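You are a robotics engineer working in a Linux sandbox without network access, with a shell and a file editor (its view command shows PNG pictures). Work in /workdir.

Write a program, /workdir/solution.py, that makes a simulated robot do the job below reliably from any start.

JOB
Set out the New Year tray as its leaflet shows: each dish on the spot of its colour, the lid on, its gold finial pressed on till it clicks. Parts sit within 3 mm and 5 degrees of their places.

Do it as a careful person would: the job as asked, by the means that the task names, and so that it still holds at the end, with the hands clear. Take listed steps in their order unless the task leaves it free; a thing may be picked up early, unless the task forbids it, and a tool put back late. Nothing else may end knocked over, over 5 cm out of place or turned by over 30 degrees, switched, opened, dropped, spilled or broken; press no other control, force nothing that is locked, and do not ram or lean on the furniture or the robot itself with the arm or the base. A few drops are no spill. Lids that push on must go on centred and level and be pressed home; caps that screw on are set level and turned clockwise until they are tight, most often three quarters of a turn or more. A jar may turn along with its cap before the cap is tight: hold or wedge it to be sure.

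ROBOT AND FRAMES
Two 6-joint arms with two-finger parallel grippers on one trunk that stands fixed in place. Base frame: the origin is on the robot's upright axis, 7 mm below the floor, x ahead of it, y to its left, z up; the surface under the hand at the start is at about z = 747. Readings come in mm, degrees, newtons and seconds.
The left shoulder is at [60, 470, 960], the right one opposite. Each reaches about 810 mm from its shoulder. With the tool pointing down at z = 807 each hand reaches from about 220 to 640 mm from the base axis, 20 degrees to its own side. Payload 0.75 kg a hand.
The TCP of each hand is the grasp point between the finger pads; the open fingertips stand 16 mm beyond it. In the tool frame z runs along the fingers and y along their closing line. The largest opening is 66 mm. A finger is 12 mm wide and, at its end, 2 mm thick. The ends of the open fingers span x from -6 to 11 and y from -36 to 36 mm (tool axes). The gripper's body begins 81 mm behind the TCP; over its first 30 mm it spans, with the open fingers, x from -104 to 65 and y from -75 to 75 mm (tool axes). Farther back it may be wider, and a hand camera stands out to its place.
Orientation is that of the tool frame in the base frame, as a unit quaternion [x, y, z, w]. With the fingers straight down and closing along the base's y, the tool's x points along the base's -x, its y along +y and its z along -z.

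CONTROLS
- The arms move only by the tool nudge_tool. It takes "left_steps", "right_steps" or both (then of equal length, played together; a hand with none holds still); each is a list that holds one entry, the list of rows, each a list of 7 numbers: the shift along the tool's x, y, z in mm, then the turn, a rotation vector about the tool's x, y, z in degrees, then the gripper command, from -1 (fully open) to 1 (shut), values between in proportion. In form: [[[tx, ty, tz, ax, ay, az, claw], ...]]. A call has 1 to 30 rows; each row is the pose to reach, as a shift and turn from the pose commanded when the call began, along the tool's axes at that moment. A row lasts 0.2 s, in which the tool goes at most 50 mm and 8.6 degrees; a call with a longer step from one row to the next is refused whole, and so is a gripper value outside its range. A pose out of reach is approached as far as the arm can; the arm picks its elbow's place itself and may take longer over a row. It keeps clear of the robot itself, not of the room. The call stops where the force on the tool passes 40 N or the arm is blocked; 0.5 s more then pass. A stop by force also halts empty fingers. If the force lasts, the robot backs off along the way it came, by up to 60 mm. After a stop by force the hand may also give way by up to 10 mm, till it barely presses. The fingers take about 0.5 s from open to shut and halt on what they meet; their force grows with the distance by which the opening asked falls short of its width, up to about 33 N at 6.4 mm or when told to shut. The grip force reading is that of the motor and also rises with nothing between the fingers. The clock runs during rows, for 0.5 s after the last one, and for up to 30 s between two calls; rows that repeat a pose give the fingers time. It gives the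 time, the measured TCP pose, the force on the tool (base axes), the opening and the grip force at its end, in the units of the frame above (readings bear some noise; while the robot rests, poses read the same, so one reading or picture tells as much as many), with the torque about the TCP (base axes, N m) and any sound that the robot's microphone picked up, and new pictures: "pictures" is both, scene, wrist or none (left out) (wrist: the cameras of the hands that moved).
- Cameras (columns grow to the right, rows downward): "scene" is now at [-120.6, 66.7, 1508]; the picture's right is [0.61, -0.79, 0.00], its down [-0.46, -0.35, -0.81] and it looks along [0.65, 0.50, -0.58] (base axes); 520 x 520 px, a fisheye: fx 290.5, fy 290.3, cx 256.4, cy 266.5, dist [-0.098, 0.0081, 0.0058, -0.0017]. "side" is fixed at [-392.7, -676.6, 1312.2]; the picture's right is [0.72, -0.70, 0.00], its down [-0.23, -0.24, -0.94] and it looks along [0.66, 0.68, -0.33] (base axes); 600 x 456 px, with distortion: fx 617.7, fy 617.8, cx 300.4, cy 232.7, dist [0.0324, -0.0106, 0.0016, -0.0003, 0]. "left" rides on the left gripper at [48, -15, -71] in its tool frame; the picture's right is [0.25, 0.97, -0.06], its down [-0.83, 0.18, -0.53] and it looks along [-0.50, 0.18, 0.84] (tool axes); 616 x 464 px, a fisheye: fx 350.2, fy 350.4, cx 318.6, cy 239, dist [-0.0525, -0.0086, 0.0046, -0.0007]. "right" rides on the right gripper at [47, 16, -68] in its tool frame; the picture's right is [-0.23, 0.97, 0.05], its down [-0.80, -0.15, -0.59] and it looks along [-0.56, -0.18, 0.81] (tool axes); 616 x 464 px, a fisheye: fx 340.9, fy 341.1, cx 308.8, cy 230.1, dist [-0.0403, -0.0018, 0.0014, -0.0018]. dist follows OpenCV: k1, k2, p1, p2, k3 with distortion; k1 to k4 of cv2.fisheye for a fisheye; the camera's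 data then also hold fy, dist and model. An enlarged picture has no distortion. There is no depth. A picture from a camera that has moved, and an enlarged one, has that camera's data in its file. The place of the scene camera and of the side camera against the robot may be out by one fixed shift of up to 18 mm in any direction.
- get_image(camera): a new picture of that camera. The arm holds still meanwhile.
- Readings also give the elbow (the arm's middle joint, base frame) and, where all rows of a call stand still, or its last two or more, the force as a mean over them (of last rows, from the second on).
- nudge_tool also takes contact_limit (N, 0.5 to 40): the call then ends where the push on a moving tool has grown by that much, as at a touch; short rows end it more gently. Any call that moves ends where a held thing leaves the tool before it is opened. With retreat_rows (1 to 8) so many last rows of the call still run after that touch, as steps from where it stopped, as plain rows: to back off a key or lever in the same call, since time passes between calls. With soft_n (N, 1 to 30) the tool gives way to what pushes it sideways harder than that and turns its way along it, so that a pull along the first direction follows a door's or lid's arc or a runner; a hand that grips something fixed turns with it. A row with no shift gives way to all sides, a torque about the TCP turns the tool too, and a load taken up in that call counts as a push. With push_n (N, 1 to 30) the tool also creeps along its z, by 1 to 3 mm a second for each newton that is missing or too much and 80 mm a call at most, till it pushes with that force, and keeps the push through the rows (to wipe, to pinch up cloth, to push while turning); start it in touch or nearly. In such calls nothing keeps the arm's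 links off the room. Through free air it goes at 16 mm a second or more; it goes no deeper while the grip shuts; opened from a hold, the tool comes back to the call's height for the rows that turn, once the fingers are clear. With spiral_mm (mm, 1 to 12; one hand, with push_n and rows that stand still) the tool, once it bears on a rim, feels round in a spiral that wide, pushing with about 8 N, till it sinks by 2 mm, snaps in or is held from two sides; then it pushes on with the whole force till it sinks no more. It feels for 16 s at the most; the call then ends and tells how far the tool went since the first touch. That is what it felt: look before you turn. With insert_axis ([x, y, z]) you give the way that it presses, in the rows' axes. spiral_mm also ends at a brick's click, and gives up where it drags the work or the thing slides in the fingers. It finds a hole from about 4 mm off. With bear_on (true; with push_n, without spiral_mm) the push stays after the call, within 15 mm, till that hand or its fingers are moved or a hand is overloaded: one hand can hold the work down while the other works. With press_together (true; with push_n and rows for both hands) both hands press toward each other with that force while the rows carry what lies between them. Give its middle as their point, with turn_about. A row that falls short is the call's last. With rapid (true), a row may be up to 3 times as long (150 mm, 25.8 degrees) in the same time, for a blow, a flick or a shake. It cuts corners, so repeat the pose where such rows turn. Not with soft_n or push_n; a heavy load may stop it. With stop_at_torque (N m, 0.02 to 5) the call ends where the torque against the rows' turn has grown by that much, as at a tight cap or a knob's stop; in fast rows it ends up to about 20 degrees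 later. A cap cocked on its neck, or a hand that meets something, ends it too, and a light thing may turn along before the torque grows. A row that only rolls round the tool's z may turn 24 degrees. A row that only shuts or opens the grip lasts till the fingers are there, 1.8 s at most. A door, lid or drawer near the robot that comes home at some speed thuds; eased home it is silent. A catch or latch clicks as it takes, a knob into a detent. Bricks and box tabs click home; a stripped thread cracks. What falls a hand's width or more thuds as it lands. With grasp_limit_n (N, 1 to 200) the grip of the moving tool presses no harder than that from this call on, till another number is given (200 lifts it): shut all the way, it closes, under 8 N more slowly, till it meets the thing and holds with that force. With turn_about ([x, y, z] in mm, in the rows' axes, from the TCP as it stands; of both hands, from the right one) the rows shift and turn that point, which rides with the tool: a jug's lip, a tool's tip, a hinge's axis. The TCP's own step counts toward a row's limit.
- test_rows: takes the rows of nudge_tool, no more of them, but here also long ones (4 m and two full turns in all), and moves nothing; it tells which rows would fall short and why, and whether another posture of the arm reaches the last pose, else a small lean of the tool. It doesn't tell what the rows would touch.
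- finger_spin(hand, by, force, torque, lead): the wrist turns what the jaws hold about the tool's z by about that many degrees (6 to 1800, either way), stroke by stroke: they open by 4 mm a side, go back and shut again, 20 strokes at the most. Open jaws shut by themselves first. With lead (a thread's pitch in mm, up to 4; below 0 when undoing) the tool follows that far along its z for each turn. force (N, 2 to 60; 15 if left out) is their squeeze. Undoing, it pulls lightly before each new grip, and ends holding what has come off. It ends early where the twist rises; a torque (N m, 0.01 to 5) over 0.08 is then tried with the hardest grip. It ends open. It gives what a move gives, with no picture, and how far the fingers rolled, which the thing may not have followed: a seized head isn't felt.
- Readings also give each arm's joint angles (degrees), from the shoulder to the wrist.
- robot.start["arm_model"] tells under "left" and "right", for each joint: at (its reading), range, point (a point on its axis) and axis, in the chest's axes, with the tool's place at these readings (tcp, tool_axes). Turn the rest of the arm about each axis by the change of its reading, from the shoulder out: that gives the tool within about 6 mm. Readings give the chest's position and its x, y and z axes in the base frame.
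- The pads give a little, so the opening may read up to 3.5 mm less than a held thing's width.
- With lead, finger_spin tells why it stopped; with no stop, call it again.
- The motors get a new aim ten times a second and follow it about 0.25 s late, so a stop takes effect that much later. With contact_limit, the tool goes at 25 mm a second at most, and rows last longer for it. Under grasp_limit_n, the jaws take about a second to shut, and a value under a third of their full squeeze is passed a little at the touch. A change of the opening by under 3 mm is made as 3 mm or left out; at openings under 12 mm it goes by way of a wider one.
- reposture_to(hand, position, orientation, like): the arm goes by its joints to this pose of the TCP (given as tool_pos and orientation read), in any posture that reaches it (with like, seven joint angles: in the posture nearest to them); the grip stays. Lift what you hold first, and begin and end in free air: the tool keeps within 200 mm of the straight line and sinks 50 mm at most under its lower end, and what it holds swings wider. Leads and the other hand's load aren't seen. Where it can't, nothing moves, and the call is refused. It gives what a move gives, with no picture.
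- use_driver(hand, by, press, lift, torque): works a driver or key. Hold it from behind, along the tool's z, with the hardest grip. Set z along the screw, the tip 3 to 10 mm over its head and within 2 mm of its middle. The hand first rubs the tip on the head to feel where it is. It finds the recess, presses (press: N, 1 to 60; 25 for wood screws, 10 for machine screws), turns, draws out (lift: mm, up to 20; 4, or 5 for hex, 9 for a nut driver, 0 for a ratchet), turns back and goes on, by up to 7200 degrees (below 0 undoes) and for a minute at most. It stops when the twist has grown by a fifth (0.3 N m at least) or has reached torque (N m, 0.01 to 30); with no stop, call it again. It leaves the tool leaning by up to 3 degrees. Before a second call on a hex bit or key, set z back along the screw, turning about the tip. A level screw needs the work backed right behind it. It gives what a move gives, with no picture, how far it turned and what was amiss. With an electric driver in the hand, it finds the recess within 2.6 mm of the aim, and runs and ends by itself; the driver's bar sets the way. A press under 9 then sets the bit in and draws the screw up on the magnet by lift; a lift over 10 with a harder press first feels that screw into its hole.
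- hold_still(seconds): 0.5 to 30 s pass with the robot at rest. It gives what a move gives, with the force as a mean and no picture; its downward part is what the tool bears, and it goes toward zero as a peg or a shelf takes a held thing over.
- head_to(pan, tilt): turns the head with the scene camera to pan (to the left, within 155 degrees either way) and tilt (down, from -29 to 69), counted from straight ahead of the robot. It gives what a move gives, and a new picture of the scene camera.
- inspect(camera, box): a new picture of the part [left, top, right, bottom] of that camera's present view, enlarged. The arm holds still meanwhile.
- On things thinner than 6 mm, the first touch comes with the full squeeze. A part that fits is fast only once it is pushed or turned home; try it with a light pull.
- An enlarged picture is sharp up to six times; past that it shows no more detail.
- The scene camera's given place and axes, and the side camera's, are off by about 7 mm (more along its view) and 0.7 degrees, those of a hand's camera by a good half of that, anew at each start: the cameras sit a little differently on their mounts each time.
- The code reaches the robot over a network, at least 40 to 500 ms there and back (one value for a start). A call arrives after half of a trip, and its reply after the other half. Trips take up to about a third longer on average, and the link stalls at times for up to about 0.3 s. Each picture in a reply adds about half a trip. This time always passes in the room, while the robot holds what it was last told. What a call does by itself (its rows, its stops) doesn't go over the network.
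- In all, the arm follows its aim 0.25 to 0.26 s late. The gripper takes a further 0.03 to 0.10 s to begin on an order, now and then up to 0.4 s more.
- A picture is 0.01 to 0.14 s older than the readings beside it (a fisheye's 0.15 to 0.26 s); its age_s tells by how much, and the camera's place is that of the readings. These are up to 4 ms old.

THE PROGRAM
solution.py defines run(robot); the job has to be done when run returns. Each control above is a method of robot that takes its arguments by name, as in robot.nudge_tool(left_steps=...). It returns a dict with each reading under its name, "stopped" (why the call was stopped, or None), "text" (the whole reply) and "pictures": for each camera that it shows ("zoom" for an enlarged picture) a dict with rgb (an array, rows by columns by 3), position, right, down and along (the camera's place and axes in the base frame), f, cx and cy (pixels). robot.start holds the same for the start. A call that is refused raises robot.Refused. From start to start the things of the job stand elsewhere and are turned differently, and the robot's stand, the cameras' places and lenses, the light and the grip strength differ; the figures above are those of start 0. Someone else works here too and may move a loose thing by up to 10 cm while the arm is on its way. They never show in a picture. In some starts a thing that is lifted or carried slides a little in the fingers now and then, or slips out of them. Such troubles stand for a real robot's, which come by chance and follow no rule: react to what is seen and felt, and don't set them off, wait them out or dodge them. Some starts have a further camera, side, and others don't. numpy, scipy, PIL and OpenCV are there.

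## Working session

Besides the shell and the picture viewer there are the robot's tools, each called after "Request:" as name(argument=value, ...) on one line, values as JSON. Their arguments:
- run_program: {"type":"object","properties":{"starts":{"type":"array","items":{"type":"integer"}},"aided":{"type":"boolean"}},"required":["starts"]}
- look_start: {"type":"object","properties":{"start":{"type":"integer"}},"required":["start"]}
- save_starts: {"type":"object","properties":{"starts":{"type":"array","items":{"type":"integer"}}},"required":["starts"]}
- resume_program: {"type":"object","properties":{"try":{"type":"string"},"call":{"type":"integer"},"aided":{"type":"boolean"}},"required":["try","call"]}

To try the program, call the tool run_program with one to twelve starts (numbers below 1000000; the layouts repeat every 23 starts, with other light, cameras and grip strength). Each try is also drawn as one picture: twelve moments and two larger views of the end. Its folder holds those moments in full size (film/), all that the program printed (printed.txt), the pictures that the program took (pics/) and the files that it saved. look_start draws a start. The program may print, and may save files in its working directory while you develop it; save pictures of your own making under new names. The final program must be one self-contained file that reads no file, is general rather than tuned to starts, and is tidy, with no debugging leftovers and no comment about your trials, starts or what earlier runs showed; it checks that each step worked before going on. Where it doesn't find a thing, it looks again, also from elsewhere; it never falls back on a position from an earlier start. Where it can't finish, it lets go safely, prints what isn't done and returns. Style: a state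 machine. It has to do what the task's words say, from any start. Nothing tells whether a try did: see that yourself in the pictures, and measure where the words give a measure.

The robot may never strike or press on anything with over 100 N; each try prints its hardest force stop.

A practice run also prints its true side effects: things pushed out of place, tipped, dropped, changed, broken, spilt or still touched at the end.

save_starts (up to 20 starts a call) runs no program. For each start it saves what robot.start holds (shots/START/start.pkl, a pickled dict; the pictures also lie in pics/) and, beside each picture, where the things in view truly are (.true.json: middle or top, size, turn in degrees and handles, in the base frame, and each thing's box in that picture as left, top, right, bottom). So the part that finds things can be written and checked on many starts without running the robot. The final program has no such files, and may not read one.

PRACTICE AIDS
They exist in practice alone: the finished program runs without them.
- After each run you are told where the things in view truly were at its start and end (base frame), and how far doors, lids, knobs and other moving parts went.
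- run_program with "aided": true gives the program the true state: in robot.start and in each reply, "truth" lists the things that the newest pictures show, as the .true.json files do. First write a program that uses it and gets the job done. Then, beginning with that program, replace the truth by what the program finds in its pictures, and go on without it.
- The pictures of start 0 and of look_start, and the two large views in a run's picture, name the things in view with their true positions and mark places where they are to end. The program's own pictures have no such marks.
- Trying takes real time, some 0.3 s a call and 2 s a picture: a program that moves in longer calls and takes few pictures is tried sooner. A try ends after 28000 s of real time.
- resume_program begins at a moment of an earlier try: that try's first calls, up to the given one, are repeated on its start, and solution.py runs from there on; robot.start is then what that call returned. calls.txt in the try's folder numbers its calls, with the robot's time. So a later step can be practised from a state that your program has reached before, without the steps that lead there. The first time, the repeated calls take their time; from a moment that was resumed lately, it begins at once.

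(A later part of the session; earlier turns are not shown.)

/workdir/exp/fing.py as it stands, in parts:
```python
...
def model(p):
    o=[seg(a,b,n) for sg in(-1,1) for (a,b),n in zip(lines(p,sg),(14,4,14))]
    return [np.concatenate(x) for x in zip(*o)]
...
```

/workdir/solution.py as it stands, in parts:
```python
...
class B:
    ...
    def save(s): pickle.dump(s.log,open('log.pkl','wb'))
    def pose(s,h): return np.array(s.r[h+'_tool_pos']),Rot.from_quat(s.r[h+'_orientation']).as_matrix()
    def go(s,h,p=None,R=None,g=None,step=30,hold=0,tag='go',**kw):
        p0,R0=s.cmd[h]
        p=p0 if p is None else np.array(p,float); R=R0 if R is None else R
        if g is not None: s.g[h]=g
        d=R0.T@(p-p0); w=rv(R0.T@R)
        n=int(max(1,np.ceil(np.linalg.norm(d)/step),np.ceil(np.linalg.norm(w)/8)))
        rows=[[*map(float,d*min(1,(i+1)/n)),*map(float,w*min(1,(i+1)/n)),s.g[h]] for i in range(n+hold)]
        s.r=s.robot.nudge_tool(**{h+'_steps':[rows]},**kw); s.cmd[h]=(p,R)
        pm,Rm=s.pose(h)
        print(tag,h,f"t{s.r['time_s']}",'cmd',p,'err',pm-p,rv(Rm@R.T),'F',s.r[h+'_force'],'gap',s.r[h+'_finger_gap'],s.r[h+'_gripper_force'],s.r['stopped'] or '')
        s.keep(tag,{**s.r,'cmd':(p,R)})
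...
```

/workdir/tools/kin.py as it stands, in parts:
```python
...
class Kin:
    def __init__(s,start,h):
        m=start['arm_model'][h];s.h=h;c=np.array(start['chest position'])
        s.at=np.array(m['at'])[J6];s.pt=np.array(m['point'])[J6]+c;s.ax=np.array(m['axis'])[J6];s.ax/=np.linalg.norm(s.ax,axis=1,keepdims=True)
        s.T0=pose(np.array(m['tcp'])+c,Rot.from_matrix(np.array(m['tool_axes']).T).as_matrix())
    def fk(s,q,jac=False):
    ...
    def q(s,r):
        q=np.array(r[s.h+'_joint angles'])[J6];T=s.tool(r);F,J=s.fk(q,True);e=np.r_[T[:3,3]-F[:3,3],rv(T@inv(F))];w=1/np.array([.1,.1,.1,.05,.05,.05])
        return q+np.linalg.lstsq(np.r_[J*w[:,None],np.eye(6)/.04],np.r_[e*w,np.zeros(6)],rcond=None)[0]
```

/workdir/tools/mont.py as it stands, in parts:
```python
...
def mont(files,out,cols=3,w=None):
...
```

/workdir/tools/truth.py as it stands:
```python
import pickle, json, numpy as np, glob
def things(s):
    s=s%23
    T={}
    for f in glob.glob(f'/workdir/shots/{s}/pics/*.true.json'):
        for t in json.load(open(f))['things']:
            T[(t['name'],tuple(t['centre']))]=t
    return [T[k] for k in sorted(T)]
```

```bash
cd /workdir; mkdir -p src; cat > src/a_base.py <<'E'
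"""Set out the New Year tray: the cup, the eight dishes, the lid and its finial.

The head camera surveys the board between steps; the hand cameras guide each grip and each
placing by fitting the outlines of the parts. Lengths are in mm, angles in degrees, and a
pose is a 4 x 4 matrix.
"""
from collections import namedtuple
from dataclasses import dataclass
from itertools import permutations, product

import cv2
import numpy as np
from numpy.linalg import inv, norm
from scipy import ndimage
from scipy.optimize import least_squares
from scipy.spatial import ConvexHull
from scipy.spatial.transform import Rotation


class Setback(Exception):
    """A step did not work out; the job looks again and goes on from what it sees."""


class Impasse(Exception):
    """The job cannot be finished."""


# ---------------------------------------------------------------- geometry

UP = np.array([0.0, 0.0, 1.0])


def turn(vector):
    """Rotation matrix of a rotation vector."""
    return cv2.Rodrigues(np.radians(np.asarray(vector, float)))[0]


def turn_vector(matrix):
    return Rotation.from_matrix(matrix[:3, :3]).as_rotvec(degrees=True)


def pose(position=(0, 0, 0), rotation=None):
    result = np.eye(4)
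    result[:3, 3] = position
    if rotation is not None:
        result[:3, :3] = rotation
    return result


def upright(position, yaw=0.0):
    return pose(position, turn(yaw * UP))


def raised(frame, height):
    return pose(height * UP) @ frame


def twist(six):
    return pose(six[:3], turn(six[3:]))


def nudged(frame, six):
    """The frame shifted, and turned about its own origin, along the outer axes."""
    return pose(frame[:3, 3] + six[:3], turn(six[3:]) @ frame[:3, :3])


def difference(frame, origin):
    """The six numbers by which origin has to be nudged to become frame."""
    return np.r_[frame[:3, 3] - origin[:3, 3], turn_vector(frame[:3, :3] @ origin[:3, :3].T)]


def moved(frame, points):
    return np.asarray(points, float) @ frame[:3, :3].T + frame[:3, 3]


def yaw_of(frame):
    return np.degrees(np.arctan2(frame[1, 0] - frame[0, 1], frame[0, 0] + frame[1, 1]))


def tilt_of(frame):
    return np.degrees(np.arccos(np.clip(frame[2, 2], -1, 1)))


def wrapped(angle):
    return (angle + 180) % 360 - 180


def unit(vectors):
    return vectors / (norm(vectors, axis=-1, keepdims=True) + 1e-12)


def bearing(angle):
    """Level unit vectors for angles about the vertical."""
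    angle = np.radians(angle)
    return np.stack([np.cos(angle), np.sin(angle), np.zeros_like(angle)], -1)


def spread(level, height, tilt, yaw):
    """Covariance of a pose from its standard deviations."""
    return np.diag(np.maximum([level, level, height, tilt, tilt, yaw], 1e-3) ** 2.0)


E
cat > src/d_arm.py <<'E'
# ---------------------------------------------------------------- arms

FULL_OPENING = 66.0
ROW_TURN = 7.0


class Linkage:
    """Kinematics of an arm. Joints: azimuth, shoulder, elbow bend, roll, wrist bend, spin."""

    AXES = (2, 1, 1, 2, 1, 2)

    def __init__(self, model, chest):
        real = [k for k, (low, high) in enumerate(model["range"]) if high > low]
        points = moved(chest, np.array(model["point"])[real])
        axes = np.array(model["axis"])[real] @ chest[:3, :3].T
        rotation = Rotation.from_matrix(np.transpose(model["tool_axes"])).as_matrix()
        tool = chest @ pose(model["tcp"], rotation)
        self.shoulder = points[1]
        self.upper = norm(points[2] - points[1])
        self.fore = norm(points[4] - points[2])
        self.hand = norm(tool[:3, 3] - points[4])
        self.first = self.joints(tool)
        self.real = real
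        self.sign = np.sign((self.jacobian(self.first)[3:].T * axes).sum(1))
        self.zero = self.first - self.sign * np.array(model["at"])[real]
        ends = self.zero[:, None] + self.sign[:, None] * np.array(model["range"])[real]
        self.low, self.high = ends.min(1), ends.max(1)
        self.low[[2, 4]] = 8.0, 12.0

    def frames(self, joints):
        frame, result = pose(self.shoulder), []
        for axis, angle, link in zip(self.AXES, joints, (0, self.upper, self.fore, 0, 0, self.hand)):
            result.append(frame)
            rotation = turn(np.eye(3)[axis] * angle)
            frame = frame @ pose(link * rotation[:, 2], rotation)
        return result + [frame]

    def tool(self, joints):
        return self.frames(joints)[-1]

    def jacobian(self, joints):
        """Shift and turn of the tool for one degree of each joint."""
        *frames, tool = self.frames(joints)
        axes = np.array([frame[:3, axis] for frame, axis in zip(frames, self.AXES)])
        levers = tool[:3, 3] - np.array([frame[:3, 3] for frame in frames])
        return np.r_[np.radians(np.cross(axes, levers)).T, axes.T]

    def joints(self, tool):
        """Elbow-up posture for a tool pose; the arm is stretched where it is too far."""
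        x, y, z = tool[:3, 3] - self.hand * tool[:3, 2] - self.shoulder
        cosine = (x * x + y * y + z * z - self.upper ** 2 - self.fore ** 2) / (2 * self.upper * self.fore)
        elbow = np.arccos(np.clip(cosine, -1, 1))
        shoulder = np.arctan2(np.hypot(x, y), z) - np.arctan2(
            self.fore * np.sin(elbow), self.upper + self.fore * np.cos(elbow))
        arm = np.degrees([np.arctan2(y, x), shoulder, elbow])
        w = (turn([0, 0, arm[0]]) @ turn([0, arm[1] + arm[2], 0])).T @ tool[:3, :3]
        wrist = np.arctan2(w[1, 2], w[0, 2]), np.arccos(np.clip(w[2, 2], -1, 1)), np.arctan2(w[2, 1], -w[2, 0])
        return np.r_[arm, np.degrees(wrist)]

    def margin(self, joints):
        """Degrees left to the nearest joint limit."""
        return min(np.min(joints - self.low), np.min(self.high - joints))

    def loads(self, joints):
        """Rough gravity torque on each joint, with 1 for the shoulder of a stretched arm."""
        *frames, tool = self.frames(joints)
        shoulder, elbow, wrist = (frames[k][:3, 3] for k in (1, 2, 4))
        weights = ((1, 0.35, (shoulder + elbow) / 2), (2, 0.35, (elbow + wrist) / 2),
                   (5, 0.3, 0.6 * wrist + 0.4 * tool[:3, 3]))
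        torques = np.zeros(6)
        for last, weight, place in weights:
            for k in range(1, last + 1):
                lever, axis = place - frames[k][:3, 3], frames[k][:3, self.AXES[k]]
                torques[k] += weight * (lever[0] * axis[1] - lever[1] * axis[0])
        return torques / 400


class Deviation:
    """Learns how far the tool truly lies from its reading, as a Gaussian process over postures."""

    WANDER = spread(1.0, 1.0, 0.35, 0.35)
    PLAY = spread(0.5, 0.4, 0.15, 0.2)
    REACH = np.array([25, 25, 40, 25, 30, 90.0])

    def __init__(self, linkage):
        self.linkage = linkage
        self.sightings = []
        self.recent = np.zeros(6)

    def causes(self, joints):
        """Effect on the tool of joint offsets, sag and a misplaced base, one column for each."""
        jacobian = self.linkage.jacobian(joints)
        lever = self.linkage.tool(joints)[:3, 3] - self.linkage.shoulder
        base_turn = np.r_[np.radians(np.cross(np.eye(3), lever)).T, np.eye(3)]
        return np.c_[jacobian * [1.0, 1.0, 1.5, 2.5, 2.5, 2.5],
                     jacobian * self.linkage.loads(joints) * [0, 1.0, 2.0, 10, 10, 0],
                     np.eye(6)[:, :3] * 6.0, base_turn * 0.4]

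    def kernel(self, these, those):
        gaps = (np.array([s[0] for s in these])[:, None] - np.array([s[0] for s in those])) / self.REACH
        near = np.exp(-0.5 * (gaps ** 2).sum(2))
        return np.vstack([s[1] for s in these]) @ np.vstack([s[1] for s in those]).T + np.kron(near, self.WANDER)

    def covariance(self, sightings):
        result = self.kernel(sightings, sightings)
        for k, sighting in enumerate(sightings):
            result[6 * k:6 * k + 6, 6 * k:6 * k + 6] += self.PLAY + sighting[3]
        return result

    def learn(self, joints, error, doubt):
        self.sightings = self.sightings[-79:] + [(joints, self.causes(joints), error, doubt)]
        self.precision = inv(self.covariance(self.sightings))
        self.weights = self.precision @ np.concatenate([s[2] for s in self.sightings])
        self.recent = np.zeros(6)
        self.recent = error - self.at(joints)

    def at(self, joints):
        if not self.sightings:
            return np.zeros(6)
        fading = np.exp(-0.5 * norm((joints - self.sightings[-1][0]) / self.REACH) ** 2)
        return self.kernel([(joints, self.causes(joints))], self.sightings) @ self.weights + fading * self.recent

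    def doubt(self, joints):
        unseen = spread(5, 5, 3, 3)
        if not self.sightings:
            return unseen
        here = [(joints, self.causes(joints))]
        link = self.kernel(here, self.sightings)
        return inv(inv(self.kernel(here, here) - link @ self.precision @ link.T + self.PLAY) + inv(unseen))


class Arm:
    """One arm: keeps track of its commanded pose and makes up for the friction of its joints."""

    def __init__(self, robot, side):
        start = robot.start
        self.robot, self.side = robot, side
        chest = pose(start["chest position"], np.transpose(start["chest axes"]))
        self.linkage = Linkage(start["arm_model"][side], chest)
        self.deviation = Deviation(self.linkage)
        self.note(start)
        self.command = self.reading
        self.command_known = False
        self.opening = FULL_OPENING
        self.lags = np.zeros((2, 6))
        self.lag_counts = np.zeros((2, 6))

    def note(self, reply):
        """Take in the readings of a reply, blending the rounded pose and joint angles."""
        linkage = self.linkage
        rotation = Rotation.from_quat(reply[self.side + "_orientation"]).as_matrix()
        read = pose(reply[self.side + "_tool_pos"], rotation)
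        self.reading, self.joints = read, linkage.joints(read)
        self.gap = reply[self.side + "_finger_gap"]
        self.force = np.array(reply.get(self.side + "_mean force", reply[self.side + "_force"]))
        self.reply = reply

    @property
    def tool(self):
        """Where the tool truly is, as far as that is known."""
        return nudged(self.reading, self.deviation.at(self.joints))

    def posture(self, tool):
        """The joint readings at which the tool truly has this pose."""
        joints = self.linkage.joints(tool)
        for _ in range(3):
            joints = self.linkage.joints(nudged(tool, -self.deviation.at(joints)))
        return joints

    def play(self, commands, **options):
        """Send commanded poses as rows. Tells whether they all ran."""
        claw = 1 - 2 * self.opening / FULL_OPENING
        while commands:
            rows = []
            for command in commands[:30]:
                step = inv(self.command) @ command
                rows.append([*map(float, step[:3, 3]), *map(float, turn_vector(step)), float(claw)])
                if norm(rows[-1][3:6]) > 165:
                    break
            self.note(self.robot.nudge_tool(**{self.side + "_steps": [rows]}, **options))
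            self.command, commands = commands[len(rows) - 1], commands[len(rows):]
            if self.reply["stopped"] or "out of reach" in self.reply["text"]:
                self.lose_command()
                return False
        return True

    def lose_command(self):
        self.command = self.linkage.tool(self.joints + self.lags.mean(0) * self.lag_scale(self.joints))
        self.command_known = False

    def regain_command(self):
        """Give the arm, in free air, a commanded pose that is known again."""
        if self.command_known:
            return
        target = self.linkage.tool(np.clip(self.joints, self.linkage.low + 2, self.linkage.high - 2))
        self.note(self.robot.reposture_to(
            hand=self.side, position=target[:3, 3].tolist(),
            orientation=Rotation.from_matrix(target[:3, :3]).as_quat().tolist(),
            like=list(self.reply[self.side + "_joint angles"])))
        self.command, self.command_known = target, not self.reply["stopped"]

    def lag_scale(self, joints):
        scale = np.ones(6)
        scale[1] = 0.25 + self.linkage.loads(joints)[1]
        return scale

    def follow(self, path, free=True, least=0.05, **options):
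        """Move through postures, one for each row, leading each joint by what it will trail."""
        linkage = self.linkage
        lag = (linkage.joints(self.command) - self.joints) / self.lag_scale(self.joints)
        anchor, run, commands = self.joints.copy(), np.zeros(6), []
        for joints in path:
            step = joints - anchor
            moving = abs(step) > least
            run = np.where(moving, np.where(step * run > 0, run + step, step), run)
            anchor = np.where(moving, joints, anchor)
            lag = np.where(moving, np.where(step > 0, self.lags[1], self.lags[0]), lag)
            aim = np.clip(joints + lag * self.lag_scale(joints), linkage.low + 0.5, linkage.high - 0.5)
            last = commands[-1] if commands else self.command
            change = difference(linkage.tool(aim), last)
            parts = int(max(norm(change[:3]) / 48, norm(change[3:]) / 8.3)) + 1
            commands += [nudged(last, change * (k + 1) / parts) for k in range(parts)]
        if not self.play(commands + commands[-1:], **options):
            return False
        if free and self.command_known:
            seen = (linkage.joints(self.command) - self.joints) / self.lag_scale(self.joints)
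            for k in np.flatnonzero(abs(run) > 0.6):
                way = int(run[k] > 0)
                self.lag_counts[way, k] += 1
                self.lags[way, k] += (seen[k] - self.lags[way, k]) / min(self.lag_counts[way, k], 4)
        return True

    def swing(self, joints, stride=40.0):
        """Postures on the straight way through joint space."""
        shares = np.linspace(0, 1, 9)[:, None]
        tools = [self.linkage.tool(q) for q in self.joints + shares * (joints - self.joints)]
        steps = np.array([difference(b, a) for a, b in zip(tools, tools[1:])])
        rows = 8 * max(norm(steps[:, :3], axis=1).max() / stride, norm(steps[:, 3:], axis=1).max() / ROW_TURN)
        return [self.joints + share * (joints - self.joints) for share in eased(rows)]

    def line(self, tool, stride):
        """Postures on the straight line to a true tool pose."""
        start = self.tool
        change = difference(tool, start)
        rows = max(norm(change[:3]) / stride, norm(change[3:]) / ROW_TURN)
        return [self.posture(nudged(start, share * change)) for share in eased(rows)]

    def set_opening(self, opening, **options):
        self.opening = opening
        self.play([self.command] * 3, **options)


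def eased(rows):
    """Shares of a way for so many rows at full speed, with a gentle start and end."""
    if rows <= 1:
        return np.ones(1)
    speeds = np.r_[0.35, 0.7, np.ones(max(int(np.ceil(rows - 2.1)), 0)), 0.7, 0.35]
    return np.cumsum(speeds) / speeds.sum()


E
cat > src/z_rec.py <<'E'


# ======== dev recorder
import pickle as _pk, os as _os
np.set_printoptions(precision=2, suppress=True, linewidth=200)
class _Rec:
    def __init__(s, robot):
        s._r = robot; s.start = robot.start; s.Refused = robot.Refused; s.n = 0; s.truth = robot.start.get('truth')
        s._f = open('log.pkl', 'wb'); s._put(('start', {}, robot.start))
    def _put(s, item): _pk.dump(item, s._f); s._f.flush()
    def mark(s, tag, **kw): s._put(('mark', dict(tag=tag, **kw), None))
    def __getattr__(s, name):
        fn = getattr(s._r, name)
        def call(**kw):
            s.n += 1
            try: r = fn(**kw)
            except s.Refused as e:
                s._put((name, kw, str(e))); print('REFUSED', name, e); raise
            s._put((name, kw, r))
            if r.get('truth'): s.truth = r['truth']
            for line in r['text'].split('\n'):
                if name not in ('inspect', 'get_image') and not line.startswith(('time_s', 'left_', 'right_', 'chest', 'head pan', 'left joints', 'right joints')): print('   [%d %s] %s' % (s.n, name, line[:260]))
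            return r
        return call
_run = run
def run(robot):
    global REC
    REC = _Rec(robot); _run(REC)
E
cat > tools/logs.py <<'E'
import pickle,glob
def load(run):
    if isinstance(run,int): run=glob.glob(f'/workdir/runs/{run:03d}_*')[0]
    out=[]
    with open(run+'/log.pkl','rb') as f:
        while True:
            try: out.append(pickle.load(f))
            except (EOFError,pickle.UnpicklingError): return out
E
cat > exp/collect.py <<'E'
DOWN=np.diag([-1.,1,-1])
def fproj(p,P):
    d=np.array(P)-p['position'];x,y,z=d@p['right'],d@p['down'],d@p['along'];r=np.hypot(x,y);t=np.arctan2(r,z);k=p['dist']
    m=t*(1+k[0]*t**2+k[1]*t**4+k[2]*t**6+k[3]*t**8)/r
    return np.array([p['cx']+p['f']*m*x,p['cy']+p['fy']*m*y])
def run(robot):
    L,R=Arm(robot,'left'),Arm(robot,'right')
    print(L.linkage.low,L.linkage.high,L.linkage.upper,L.linkage.fore,L.linkage.hand,R.linkage.upper,R.linkage.fore,R.linkage.hand)
    for a,az in((L,55),(R,5)):
        a.regain_command(); a.park=np.array([az,0,97,0,83,az]); a.follow(a.swing(a.park))
    r=robot.head_to(pan=20,tilt=45);sc=r['pictures']['scene'];th=r['truth']
    b=[t for t in th if 'board' in t['name']][0];B=upright(b['centre'],b['yaw']);z=b['foot_top_z'][1]
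    for x0,x1 in((-500,-130),(-170,170),(130,440)):
        u=np.array([fproj(sc,moved(B,[x,y,h])) for x in(x0,x1) for y,h in((-215,0),(215,50))]);robot.mark('tile')
        robot.inspect(camera='scene',box=[*map(int,u.min(0)),*map(int,u.max(0))])
    u=np.array([fproj(sc,moved(B,[x,y,h])) for x in(-270,270) for y,h in((170,0),(340,280))]);robot.mark('leaflet')
    robot.inspect(camera='scene',box=[*map(int,u.min(0)),*map(int,u.max(0))])
    c=np.array([t for t in th if t['name']=='new year tray'][0]['centre']);c[2]=z
    d=c-L.linkage.shoulder;d[2]=0;far=norm(d);d=unit(d);az=np.degrees(np.arctan2(d[1],d[0]));e=np.cross(UP,d)
    for back,side,h,yaw in((90,0,220,0),(max(10,far-560),0,100,0),(70,70,150,-60),(70,-70,150,60)):
        T=pose(c-back*d+side*e+h*UP,turn(UP*(az+yaw))@DOWN);L.follow(L.swing(L.posture(T)));robot.mark('tray',reading=L.reading,joints=L.joints);robot.get_image(camera='left')
    ds=[t for t in th if 'dish' in t['name']]
    for a in(L,R):
        t=min(ds,key=lambda t:abs(norm(np.array(t['centre'])[:2]-a.linkage.shoulder[:2])-510))
        for h,yaw in((130,0),(85,90*(1 if a is L else -1))):
            T=pose([*t['centre'][:2],z+h],turn(UP*yaw)@DOWN);a.follow(a.swing(a.posture(T)));robot.mark('dish',reading=a.reading,joints=a.joints);robot.get_image(camera=a.side)
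        rng=np.random.default_rng(1)
        for k in range(2):
            G=nudged(T,np.r_[rng.uniform(-4,4,2),20,rng.uniform(-2,2,3)]);o=[]
            for i in range(4): a.follow(a.line(G,6));o.append(difference(a.reading,G)[:3].round(1))
            G=raised(G,-20);a.follow(a.line(G,4));print(a.side,*o,'down',difference(a.reading,G).round(1))
        print(a.lags)
        a.follow(a.line(raised(T,80),30));a.follow(a.swing(a.park))
E
cat src/a_base.py src/d_arm.py exp/collect.py src/z_rec.py > solution.py
```

```text
(no output)
```

Request:
run_program(starts=[2,6,12,16,19], aided=true)

```text
start 2: the program crashed; ended at 13 s after 5 calls; force stops 0; side effects: none; picture: runs/006_start2/film.png
truly, at the start (base frame, mm): new year tray middle [481.0, 162.0, 766.0], turned -106.0 degrees; candy cup middle [421.0, -116.0, 772.0], turned 129.0 degrees; peanut roll dish middle [293.0, 14.0, 772.0], turned 86.0 degrees; roast peanut dish middle [343.0, -196.0, 772.0], turned -148.0 degrees; sesame ball dish middle [436.0, -228.0, 772.0], turned 8.0 degrees; green pea dish middle [549.0, -122.0, 772.0], turned 175.0 degrees; peanut roll dish middle [530.0, -3.0, 772.0], turned 106.0 degrees; roast peanut dish middle [441.0, -25.0, 772.0], turned -1.0 degrees; sesame ball dish middle [595.0, -202.0, 772.0], turned 152.0 degrees; green pea dish middle [334.0, -115.0, 772.0], turned -48.0 degrees; window lid middle [428.0, 458.0, 784.0], turned 63.0 degrees; lid finial middle [285.0, 317.0, 769.0], turned -124.0 degrees; new year tray board middle [449.0, 150.0, 748.0], turned -92.0 degrees; new year tray leaflet middle [750.0, 169.0, 875.0], turned -97.0 degrees
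truly, at the end (base frame, mm): new year tray middle [481.0, 162.0, 766.0], turned -106.0 degrees; candy cup middle [421.0, -116.0, 772.0], turned 129.0 degrees; peanut roll dish middle [293.0, 14.0, 772.0], turned 86.0 degrees; roast peanut dish middle [343.0, -196.0, 772.0], turned -148.0 degrees; sesame ball dish middle [436.0, -228.0, 772.0], turned 8.0 degrees; green pea dish middle [549.0, -122.0, 772.0], turned 175.0 degrees; peanut roll dish middle [530.0, -3.0, 772.0], turned 106.0 degrees; roast peanut dish middle [441.0, -25.0, 772.0], turned -1.0 degrees; sesame ball dish middle [595.0, -202.0, 772.0], turned 152.0 degrees; green pea dish middle [334.0, -115.0, 772.0], turned -48.0 degrees; window lid middle [428.0, 458.0, 784.0], turned 63.0 degrees; lid finial middle [285.0, 317.0, 769.0], turned -124.0 degrees
[-175.03  -92.8     8.   -174.97   12.   -175.05] [174.97  81.2  166.82 175.03 125.94 174.95] 305.89841654406644 300.0088799361966 199.72423488618304 305.84703831261146 299.98184623959185 199.7254615739196
Traceback (most recent call last):
  File "solution.py", line 423, in run
    REC = _Rec(robot); _run(REC)
                       ~~~~^^^^^
  File "solution.py", line 374, in run
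    b=[t for t in th if 'board' in t['name']][0];B=upright(b['centre'],b['yaw']);z=b['foot_top_z'][1]
      ~~~~~~~~~~~~~~~~~~~~~~~~~~~~~~~~~~~~~~~^^^
IndexError: list index out of range

start 6: the program crashed; ended at 12 s after 5 calls; force stops 0; side effects: none; picture: runs/006_start6/film.png
truly, at the start (base frame, mm): new year tray middle [548.0, 189.0, 759.0], turned -96.0 degrees; candy cup middle [534.0, -36.0, 765.0], turned -137.0 degrees; peanut roll dish middle [404.0, 44.0, 765.0], turned 149.0 degrees; roast peanut dish middle [590.0, -105.0, 765.0], turned 23.0 degrees; sesame ball dish middle [606.0, 14.0, 765.0], turned 172.0 degrees; green pea dish middle [362.0, 122.0, 765.0], turned -46.0 degrees; peanut roll dish middle [654.0, -180.0, 765.0], turned -142.0 degrees; roast peanut dish middle [506.0, -175.0, 765.0], turned -68.0 degrees; sesame ball dish middle [382.0, -77.0, 765.0], turned 29.0 degrees; green pea dish middle [359.0, -163.0, 765.0], turned 56.0 degrees; window lid middle [571.0, 440.0, 777.0], turned -83.0 degrees; lid finial middle [410.0, 440.0, 763.0], turned 174.0 degrees; new year tray board middle [530.0, 166.0, 742.0], turned -97.0 degrees
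truly, at the end (base frame, mm): new year tray middle [548.0, 189.0, 759.0], turned -96.0 degrees; candy cup middle [534.0, -36.0, 765.0], turned -137.0 degrees; peanut roll dish middle [404.0, 44.0, 765.0], turned 149.0 degrees; roast peanut dish middle [590.0, -105.0, 765.0], turned 23.0 degrees; sesame ball dish middle [606.0, 14.0, 765.0], turned 172.0 degrees; green pea dish middle [362.0, 122.0, 765.0], turned -46.0 degrees; peanut roll dish middle [654.0, -180.0, 765.0], turned -142.0 degrees; roast peanut dish middle [506.0, -175.0, 765.0], turned -68.0 degrees; sesame ball dish middle [382.0, -77.0, 765.0], turned 29.0 degrees; green pea dish middle [359.0, -163.0, 765.0], turned 56.0 degrees; window lid middle [571.0, 440.0, 777.0], turned -83.0 degrees; lid finial middle [410.0, 440.0, 763.0], turned 174.0 degrees
[-175.01  -92.78    8.   -174.97   12.   -175.06] [174.99  81.22 166.77 175.03 125.97 174.94] 305.8376693607248 300.02608219953134 199.72208190382972 305.8552108433008 300.0933854652581 199.82114502724698
Traceback (most recent call last):
  File "solution.py", line 423, in run
    REC = _Rec(robot); _run(REC)
                       ~~~~^^^^^
  File "solution.py", line 374, in run
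    b=[t for t in th if 'board' in t['name']][0];B=upright(b['centre'],b['yaw']);z=b['foot_top_z'][1]
      ~~~~~~~~~~~~~~~~~~~~~~~~~~~~~~~~~~~~~~~^^^
IndexError: list index out of range

start 12: the program crashed; ended at 14 s after 5 calls; force stops 0; side effects: none; picture: runs/006_start12/film.png
truly, at the start (base frame, mm): new year tray middle [478.0, 296.0, 755.0], turned -94.0 degrees; candy cup middle [442.0, 51.0, 761.0], turned -97.0 degrees; peanut roll dish middle [340.0, -53.0, 761.0], turned -81.0 degrees; roast peanut dish middle [479.0, 113.0, 761.0], turned 0.0 degrees; sesame ball dish middle [354.0, 45.0, 761.0], turned 47.0 degrees; green pea dish middle [570.0, 16.0, 761.0], turned -85.0 degrees; peanut roll dish middle [453.0, -57.0, 761.0], turned -121.0 degrees; roast peanut dish middle [578.0, 108.0, 761.0], turned 13.0 degrees; sesame ball dish middle [354.0, 155.0, 761.0], turned 141.0 degrees; green pea dish middle [537.0, -95.0, 761.0], turned 86.0 degrees; window lid middle [533.0, 654.0, 774.0], turned -143.0 degrees; lid finial middle [319.0, 252.0, 759.0], turned 38.0 degrees; new year tray board middle [468.0, 280.0, 737.0], turned -93.0 degrees
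truly, at the end (base frame, mm): new year tray middle [478.0, 296.0, 755.0], turned -94.0 degrees; candy cup middle [442.0, 51.0, 761.0], turned -97.0 degrees; peanut roll dish middle [340.0, -53.0, 761.0], turned -81.0 degrees; roast peanut dish middle [479.0, 113.0, 761.0], turned 0.0 degrees; sesame ball dish middle [354.0, 45.0, 761.0], turned 47.0 degrees; green pea dish middle [570.0, 16.0, 761.0], turned -85.0 degrees; peanut roll dish middle [453.0, -57.0, 761.0], turned -121.0 degrees; roast peanut dish middle [578.0, 108.0, 761.0], turned 13.0 degrees; sesame ball dish middle [354.0, 155.0, 761.0], turned 141.0 degrees; green pea dish middle [537.0, -95.0, 761.0], turned 86.0 degrees; window lid middle [533.0, 654.0, 774.0], turned -143.0 degrees; lid finial middle [319.0, 252.0, 759.0], turned 38.0 degrees
[-175.02  -92.78    8.   -174.97   12.   -175.05] [174.98  81.22 166.77 175.03 125.97 174.95] 305.9001308619596 299.97455040926786 199.82212089778344 305.7785316770754 300.0795574828731 199.73309690717792
Traceback (most recent call last):
  File "solution.py", line 423, in run
    REC = _Rec(robot); _run(REC)
                       ~~~~^^^^^
  File "solution.py", line 374, in run
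    b=[t for t in th if 'board' in t['name']][0];B=upright(b['centre'],b['yaw']);z=b['foot_top_z'][1]
      ~~~~~~~~~~~~~~~~~~~~~~~~~~~~~~~~~~~~~~~^^^
IndexError: list index out of range

start 16: the program crashed; ended at 12 s after 5 calls; force stops 0; side effects: none; picture: runs/006_start16/film.png
truly, at the start (base frame, mm): new year tray middle [483.0, 220.0, 757.0], turned -96.0 degrees; candy cup middle [308.0, 240.0, 763.0], turned -121.0 degrees; peanut roll dish middle [561.0, 62.0, 763.0], turned -159.0 degrees; roast peanut dish middle [545.0, -39.0, 763.0], turned -31.0 degrees; sesame ball dish middle [589.0, -161.0, 763.0], turned -169.0 degrees; green pea dish middle [467.0, 44.0, 763.0], turned -11.0 degrees; peanut roll dish middle [352.0, -30.0, 763.0], turned 159.0 degrees; roast peanut dish middle [456.0, -145.0, 763.0], turned -168.0 degrees; sesame ball dish middle [325.0, 62.0, 763.0], turned -45.0 degrees; green pea dish middle [346.0, -105.0, 763.0], turned -75.0 degrees; window lid middle [548.0, 551.0, 773.0], turned -112.0 degrees; lid finial middle [457.0, 421.0, 760.0], turned -133.0 degrees; new year tray board middle [475.0, 215.0, 741.0], turned -95.0 degrees
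truly, at the end (base frame, mm): new year tray middle [483.0, 220.0, 757.0], turned -96.0 degrees; candy cup middle [308.0, 240.0, 763.0], turned -121.0 degrees; peanut roll dish middle [561.0, 62.0, 763.0], turned -159.0 degrees; roast peanut dish middle [545.0, -39.0, 763.0], turned -31.0 degrees; sesame ball dish middle [589.0, -161.0, 763.0], turned -169.0 degrees; green pea dish middle [467.0, 44.0, 763.0], turned -11.0 degrees; peanut roll dish middle [352.0, -30.0, 763.0], turned 159.0 degrees; roast peanut dish middle [456.0, -145.0, 763.0], turned -168.0 degrees; sesame ball dish middle [325.0, 62.0, 763.0], turned -45.0 degrees; green pea dish middle [346.0, -105.0, 763.0], turned -75.0 degrees; window lid middle [548.0, 551.0, 773.0], turned -112.0 degrees; lid finial middle [457.0, 421.0, 760.0], turned -133.0 degrees
[-175.01  -92.79    8.   -174.96   12.   -175.05] [174.99  81.21 166.8  175.04 125.97 174.95] 305.885648568219 300.0428302759458 199.72929179266603 305.81422465281116 299.93467622133994 199.73209556803837
Traceback (most recent call last):
  File "solution.py", line 423, in run
    REC = _Rec(robot); _run(REC)
                       ~~~~^^^^^
  File "solution.py", line 374, in run
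    b=[t for t in th if 'board' in t['name']][0];B=upright(b['centre'],b['yaw']);z=b['foot_top_z'][1]
      ~~~~~~~~~~~~~~~~~~~~~~~~~~~~~~~~~~~~~~~^^^
IndexError: list index out of range

start 19: the program crashed; ended at 11 s after 5 calls; force stops 1, the hardest at 55 N; side effects: none; picture: runs/006_start19/film.png
truly, at the start (base frame, mm): new year tray middle [570.0, 164.0, 768.0], turned -98.0 degrees; candy cup middle [535.0, -112.0, 774.0], turned 50.0 degrees; peanut roll dish middle [633.0, -21.0, 774.0], turned -40.0 degrees; roast peanut dish middle [412.0, -26.0, 774.0], turned 180.0 degrees; sesame ball dish middle [602.0, -223.0, 774.0], turned -10.0 degrees; green pea dish middle [563.0, 5.0, 774.0], turned -119.0 degrees; peanut roll dish middle [507.0, -192.0, 774.0], turned 55.0 degrees; roast peanut dish middle [611.0, -123.0, 774.0], turned -81.0 degrees; sesame ball dish middle [404.0, -187.0, 774.0], turned -6.0 degrees; green pea dish middle [429.0, -108.0, 774.0], turned 127.0 degrees; window lid middle [574.0, 395.0, 785.0], turned -16.0 degrees; lid finial middle [419.0, 273.0, 771.0], turned -175.0 degrees; new year tray board middle [547.0, 132.0, 751.0], turned -95.0 degrees
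truly, at the end (base frame, mm): new year tray middle [570.0, 164.0, 768.0], turned -98.0 degrees; candy cup middle [535.0, -112.0, 774.0], turned 50.0 degrees; peanut roll dish middle [633.0, -21.0, 774.0], turned -40.0 degrees; roast peanut dish middle [412.0, -26.0, 774.0], turned 180.0 degrees; sesame ball dish middle [602.0, -223.0, 774.0], turned -10.0 degrees; green pea dish middle [563.0, 5.0, 774.0], turned -119.0 degrees; peanut roll dish middle [507.0, -192.0, 774.0], turned 55.0 degrees; roast peanut dish middle [611.0, -123.0, 774.0], turned -81.0 degrees; sesame ball dish middle [404.0, -187.0, 774.0], turned -6.0 degrees; green pea dish middle [429.0, -108.0, 774.0], turned 127.0 degrees; window lid middle [574.0, 395.0, 785.0], turned -16.0 degrees; lid finial middle [419.0, 273.0, 771.0], turned -175.0 degrees
[-175.    -92.78    8.   -174.97   12.   -175.05] [175.    81.22 166.79 175.03 125.97 174.95] 305.8295116490181 300.0121845657156 199.7225325297323 305.86992358302194 300.04911411352947 199.7253614343989
   [2 nudge_tool] stops so far: 1, the hardest at 55 N
   [2 nudge_tool] stopped in row 22 (left hand): the force on the tool passed its limit at 55 N (the readings are from after the stop); the commanded pose is now the measured one
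   [3 reposture_to] stops so far: 1, the hardest at 55 N
   [4 nudge_tool] stops so far: 1, the hardest at 55 N
   [5 head_to] stops so far: 1, the hardest at 55 N
Traceback (most recent call last):
  File "solution.py", line 423, in run
    REC = _Rec(robot); _run(REC)
                       ~~~~^^^^^
  File "solution.py", line 374, in run
    b=[t for t in th if 'board' in t['name']][0];B=upright(b['centre'],b['yaw']);z=b['foot_top_z'][1]
      ~~~~~~~~~~~~~~~~~~~~~~~~~~~~~~~~~~~~~~~^^^
IndexError: list index out of range
```

```bash
cd /workdir; python3 - <<'E'
import sys; sys.path[:0]=['tools']
from logs import *; from mont import mont; import glob
L=load('runs/006_start19')
print(L[2][2]['text'][:330])
mont([glob.glob(f'runs/006_start{s}/pics/00[1-9]_scene.png')[0] for s in(19,12)]+['shots/19/pics/000_side.png'],'/tmp/m1.png',3)
E
```

```text
time_s: 5.8
left_tool_pos: [321.9, 661.0, 1026.3]
left_orientation: [0.032, 0.999, -0.006, 0.014]
left_force: [0.8, -0.6, -0.5]
left_moment: [0.12, 0.05, 0.02]
left_finger_gap: 66.0
left_gripper_force: 0.1
left_joint angles: [-37.0, -6.7, 0.0, 104.1, 1.6, 81.8, -41.0]
left_elbow: [79.0, 484.9, 1265.0]
right_tool_pos: [370.5, -19
```

View /tmp/m1.png

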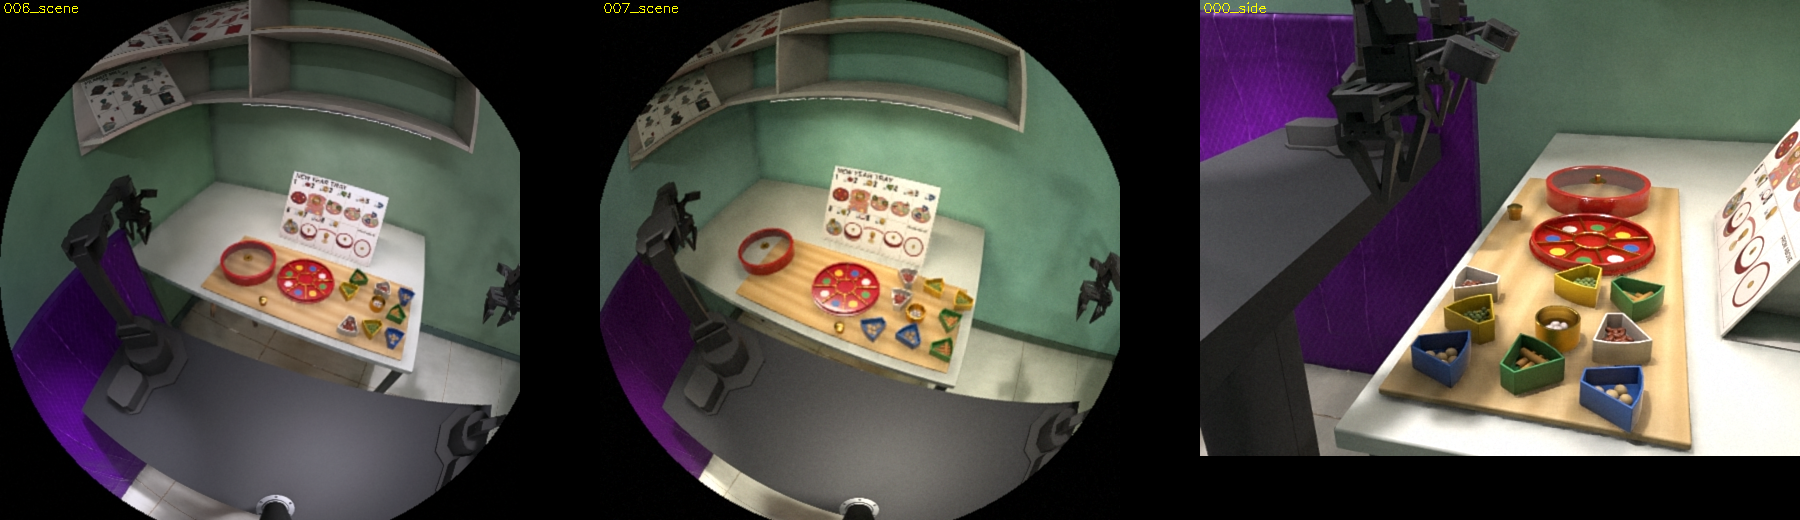

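```bash
cd /workdir
python3 - <<'E'
import sys; sys.path[:0]=['tools']
from truth import things
tab=[([t for t in things(s) if t['name']=='new year tray'][0]['centre'],{k:v for k,v in [t for t in things(s) if 'board' in t['name']][0].items() if k!='box'}) for s in range(23)]
s=open('exp/collect.py').read()
s=s.replace("((L,55),(R,5))","((L,0),(R,0))").replace("[az,0,97,0,83,az]","[az,0,70,0,110.,az]")
s=s.replace("b=[t for t in th if 'board' in t['name']][0]","b=min(TAB,key=lambda x:norm(np.subtract(x[0],th[0]['centre'])))[1]")
open('exp/collect.py','w').write('TAB='+repr(tab)+'\n'+s)
E
cat src/a_base.py src/d_arm.py exp/collect.py src/z_rec.py > solution.py
```

```text
(no output)
```

Request:
run_program(starts=[19], aided=true)

```text
start 19: the program ran to its end; ended at 97 s after 49 calls; force stops 0; side effects: none; picture: runs/007_start19/film.png
truly, at the start (base frame, mm): new year tray middle [570.0, 164.0, 768.0], turned -98.0 degrees; candy cup middle [535.0, -112.0, 774.0], turned 50.0 degrees; peanut roll dish middle [633.0, -21.0, 774.0], turned -40.0 degrees; roast peanut dish middle [412.0, -26.0, 774.0], turned 180.0 degrees; sesame ball dish middle [602.0, -223.0, 774.0], turned -10.0 degrees; green pea dish middle [563.0, 5.0, 774.0], turned -119.0 degrees; peanut roll dish middle [507.0, -192.0, 774.0], turned 55.0 degrees; roast peanut dish middle [611.0, -123.0, 774.0], turned -81.0 degrees; sesame ball dish middle [404.0, -187.0, 774.0], turned -6.0 degrees; green pea dish middle [429.0, -108.0, 774.0], turned 127.0 degrees; window lid middle [574.0, 395.0, 785.0], turned -16.0 degrees; lid finial middle [419.0, 273.0, 771.0], turned -175.0 degrees; new year tray board middle [547.0, 132.0, 751.0], turned -95.0 degrees
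truly, at the end (base frame, mm): new year tray middle [570.0, 164.0, 768.0], turned -98.0 degrees; candy cup middle [535.0, -112.0, 774.0], turned 50.0 degrees; peanut roll dish middle [633.0, -21.0, 774.0], turned -40.0 degrees; roast peanut dish middle [412.0, -26.0, 774.0], turned 180.0 degrees; sesame ball dish middle [602.0, -223.0, 774.0], turned -10.0 degrees; green pea dish middle [563.0, 5.0, 774.0], turned -119.0 degrees; peanut roll dish middle [507.0, -192.0, 774.0], turned 55.0 degrees; roast peanut dish middle [611.0, -123.0, 774.0], turned -81.0 degrees; sesame ball dish middle [404.0, -187.0, 774.0], turned -6.0 degrees; green pea dish middle [429.0, -108.0, 774.0], turned 127.0 degrees; window lid middle [574.0, 395.0, 785.0], turned -16.0 degrees; lid finial middle [419.0, 273.0, 771.0], turned -175.0 degrees
[-175.    -92.78    8.   -174.97   12.   -175.05] [175.    81.22 166.79 175.03 125.97 174.95] 305.8295116490181 300.0121845657156 199.7225325297323 305.86992358302194 300.04911411352947 199.7253614343989
left [-17.3  25.2 -29.5] [-19.3  27.1 -38.8] [-20.1  26.7 -35.5] [-19.1  24.8 -29.2] down [-14.1  18.7  -8.1   4.3   3.1   0.2]
left [-17.8  25.2 -30.5] [-18.4  26.3 -36.1] [-17.1  22.4 -23.6] [-17.   23.7 -32.3] down [-12.   18.7  -8.9   4.1   2.7   0. ]
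[[-0.09  0.61  0.63 -0.07 -0.62 -0.32]
 [ 0.11  0.01 -0.35  0.22 -0.42  0.04]]
right [-1.9 -0.8 -2.8] [ 2.3 -3.4 -1.6] [0.2 0.5 4.7] [-0.4  0.1  0.6] down [ 1.8 -1.9 -0.8 -0.2 -0.  -0.7]
right [-0.1  1.1  2.8] [ 1.4 -1.6 -0.2] [-0.3  0.1 -1.1] [ 1.1 -1.5  1.7] down [-1.4 -0.7 -1.6 -0.2  0.4  0.3]
[[-0.45 -2.2  -0.59  0.   -0.14 -0.41]
 [ 0.23 -0.39 -0.    0.    0.21  0.33]]
```

```bash
cd /workdir; cat > tools/jl.py <<'E'
import sys; sys.path[:0]=['/workdir/tools']
from logs import *
exec(open('/workdir/src/a_base.py').read()+open('/workdir/src/d_arm.py').read())
np.set_printoptions(precision=2,suppress=True,linewidth=200,floatmode='fixed',sign=' ')
def moves(run,side):
    L=load(run)
    class R: start=L[0][2]
    a=Arm(R,side);cmd=a.command;q=a.joints;out=[];tag=None
    for n,kw,r in L[1:]:
        if n=='mark': tag=kw;continue
        if n=='reposture_to' and kw['hand']==side: cmd=pose(kw['position'],Rotation.from_quat(kw['orientation']).as_matrix());a.note(r);q=a.joints
        if n=='nudge_tool' and side+'_steps' in kw:
            rows=kw[side+'_steps'][0];C=[cmd]+[cmd@twist(np.array(x[:6])) for x in rows];Q=np.array([a.linkage.joints(c) for c in C]);cmd=C[-1];a.note(r)
            out.append(dict(Q=Q,q0=q,q=a.joints,r=r,tag=tag,qj=a.linkage.zero+a.linkage.sign*np.array(r[side+'_joint angles'])[a.linkage.real]));q=a.joints
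    return a,out
if __name__=='__main__':
    a,M=moves(sys.argv[1],sys.argv[2])
    for m in M: print(len(m['Q'])-1,'dc',m['Q'][-1]-m['Q'][0],'dq',m['q']-m['q0'],'lag',m['Q'][-1]-m['q'])
E
python3 tools/jl.py runs/007_start19 right
```

```text
13 dc [-41.95 -23.84  -4.70   0.13  27.66 -41.74] dq [-41.49 -22.63  -4.31   0.03  27.84 -41.32] lag [-0.45 -1.37 -0.61  0.11  0.03 -0.41]
17 dc [ 44.44  47.98 -13.56  -0.00 -35.03  44.44] dq [ 43.76  46.96 -14.06   0.03 -35.09  43.58] lag [ 0.23 -0.35 -0.11  0.08  0.09  0.44]
16 dc [ 0.23  2.75  4.04  0.00 -6.44 90.44] dq [ 0.34  2.78  4.04  0.20 -6.12 90.34] lag [ 0.13 -0.38 -0.11 -0.12 -0.23  0.54]
7 dc [ 0.18  0.73 -5.76  0.27  6.86  0.91] dq [ 0.16  0.69 -4.88  0.13  6.25  1.27] lag [ 0.14 -0.33 -1.00  0.02  0.39  0.17]
2 dc [-0.68  0.04 -0.21  0.02  0.18 -0.91] dq [-0.56  0.18 -0.56  0.09  0.39 -0.59] lag [ 0.02 -0.46 -0.65 -0.04  0.17 -0.14]
2 dc [ 0.68 -2.14 -0.02 -0.02 -0.03  0.80] dq [ 0.46 -0.59 -0.19  0.02  0.21  0.46] lag [ 0.24 -2.02 -0.47 -0.09 -0.07  0.20]
2 dc [ 0.01  2.12  0.48  0.00 -0.24 -0.80] dq [ 0.06  0.29  0.29 -0.13 -0.35 -0.55] lag [ 0.19 -0.19 -0.29  0.04  0.04 -0.05]
9 dc [-0.69  1.42  1.39  0.04 -2.81  0.79] dq [-0.29  1.73  1.10 -0.11 -2.61  0.87] lag [-0.21 -0.50 -0.00  0.19 -0.16 -0.13]
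7 dc [ 0.80 -5.18  1.69 -0.43 -0.45  1.38] dq [ 0.49 -3.40  1.48 -0.36 -0.25  1.09] lag [ 0.10 -2.28  0.20  0.12 -0.36  0.16]
2 dc [-0.68  2.06  0.09 -0.00  0.00 -0.80] dq [-0.33  0.20  0.24  0.00 -0.21 -0.33] lag [-0.26 -0.42  0.05  0.12 -0.15 -0.31]
2 dc [ 0.68 -0.03  0.02 -0.00 -0.05  0.74] dq [ 0.26  0.06  0.07  0.00 -0.13  0.26] lag [ 0.16 -0.51 -0.01  0.12 -0.06  0.17]
2 dc [-0.68 -1.94 -0.64 -0.00  0.35 -0.74] dq [-0.23 -0.22 -0.16 -0.00  0.38 -0.23] lag [-0.29 -2.23 -0.48  0.12 -0.09 -0.34]
9 dc [ 0.68  3.45  1.96 -0.00 -3.12  0.75] dq [ 0.17  1.71  1.58  0.24 -2.95 -0.23] lag [ 0.23 -0.50 -0.10 -0.13 -0.27  0.64]
6 dc [-0.98 -7.29 -6.85 -0.01 11.50 -2.97] dq [-0.41 -5.50 -6.54 -0.13 11.35 -1.84] lag [-0.34 -2.29 -0.41 -0.01 -0.11 -0.49]
17 dc [ -44.44  -45.24   17.38    0.13   29.38 -134.48] dq [ -44.77  -46.78   17.58   -0.00   28.63 -134.99] lag [-0.02 -0.75 -0.61  0.12  0.63  0.02]
```

```bash
cd /workdir; cat > exp/stair.py <<'E'
DOWN=np.diag([-1.,1,-1])
def run(robot):
    L,R=Arm(robot,'left'),Arm(robot,'right')
    for a in(L,R):
        a.regain_command(); a.park=np.array([0,0,70,0,110.,0]); a.follow(a.swing(a.park))
    a=L;a.follow(a.swing(a.posture(pose([510,250,900],DOWN))));q=a.linkage.joints(a.command);u=np.array([1,1,1,1,-1,1.])
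    def go(d,n=1):
        nonlocal q
        a.play([a.linkage.tool(q+d*(k+1)/n) for k in range(n)]);q=q+d
    go(u*1,3)
    for k in range(3): go(0*u)
    for k in range(24): go(u*.04)
    for k in range(30): go(-u*np.array([.04,.1,.06,.04,.04,.04]))
    for d in(-.3,-.3,-.3,-1,-1,-3,3,1,1,.3,.3,.3):
        go(u*d)
        for k in range(2): go(0*u)
    for k in range(8):
        go(-u*3,2);go(u*3.02,6 if k<4 else 20)
E
cat src/a_base.py src/d_arm.py exp/stair.py src/z_rec.py > solution.py
```

```text
(no output)
```

Request:
run_program(starts=[19], aided=true)

```text
start 19: the program crashed; ended at 75 s after 79 calls; force stops 0; side effects: none; picture: runs/008_start19/film.png
truly, at the start (base frame, mm): new year tray middle [570.0, 164.0, 768.0], turned -98.0 degrees; candy cup middle [535.0, -112.0, 774.0], turned 50.0 degrees; peanut roll dish middle [633.0, -21.0, 774.0], turned -40.0 degrees; roast peanut dish middle [412.0, -26.0, 774.0], turned 180.0 degrees; sesame ball dish middle [602.0, -223.0, 774.0], turned -10.0 degrees; green pea dish middle [563.0, 5.0, 774.0], turned -119.0 degrees; peanut roll dish middle [507.0, -192.0, 774.0], turned 55.0 degrees; roast peanut dish middle [611.0, -123.0, 774.0], turned -81.0 degrees; sesame ball dish middle [404.0, -187.0, 774.0], turned -6.0 degrees; green pea dish middle [429.0, -108.0, 774.0], turned 127.0 degrees; window lid middle [574.0, 395.0, 785.0], turned -16.0 degrees; lid finial middle [419.0, 273.0, 771.0], turned -175.0 degrees; new year tray board middle [547.0, 132.0, 751.0], turned -95.0 degrees
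truly, at the end (base frame, mm): new year tray middle [570.0, 164.0, 768.0], turned -98.0 degrees; candy cup middle [535.0, -112.0, 774.0], turned 50.0 degrees; peanut roll dish middle [633.0, -21.0, 774.0], turned -40.0 degrees; roast peanut dish middle [412.0, -26.0, 774.0], turned 180.0 degrees; sesame ball dish middle [602.0, -223.0, 774.0], turned -10.0 degrees; green pea dish middle [563.0, 5.0, 774.0], turned -119.0 degrees; peanut roll dish middle [507.0, -192.0, 774.0], turned 55.0 degrees; roast peanut dish middle [611.0, -123.0, 774.0], turned -81.0 degrees; sesame ball dish middle [404.0, -187.0, 774.0], turned -6.0 degrees; green pea dish middle [429.0, -108.0, 774.0], turned 127.0 degrees; window lid middle [545.0, 387.0, 785.0], turned -16.0 degrees; lid finial middle [419.0, 273.0, 771.0], turned -175.0 degrees; new year tray board middle [547.0, 132.0, 751.0], turned -95.0 degrees; new year tray leaflet middle [869.0, 133.0, 878.0], turned -98.0 degrees
REFUSED nudge_tool row 1 steps farther than a row can; nothing moved
Traceback (most recent call last):
  File "solution.py", line 408, in run
    REC = _Rec(robot); _run(REC)
                       ~~~~^^^^^
  File "solution.py", line 377, in run
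    go(u*d)
    ~~^^^^^
  File "solution.py", line 371, in go
    a.play([a.linkage.tool(q+d*(k+1)/n) for k in range(n)]);q=q+d
    ~~~~~~^^^^^^^^^^^^^^^^^^^^^^^^^^^^^^^^^^^^^^^^^^^^^^^^^
  File "solution.py", line 282, in play
    self.note(self.robot.nudge_tool(**{self.side + "_steps": [rows]}, **options))
              ~~~~~~~~~~~~~~~~~~~~~^^^^^^^^^^^^^^^^^^^^^^^^^^^^^^^^^^^^^^^^^^^^^
  File "solution.py", line 396, in call
    try: r = fn(**kw)
             ~~^^^^^^
Refused: row 1 steps farther than a row can; nothing moved
```

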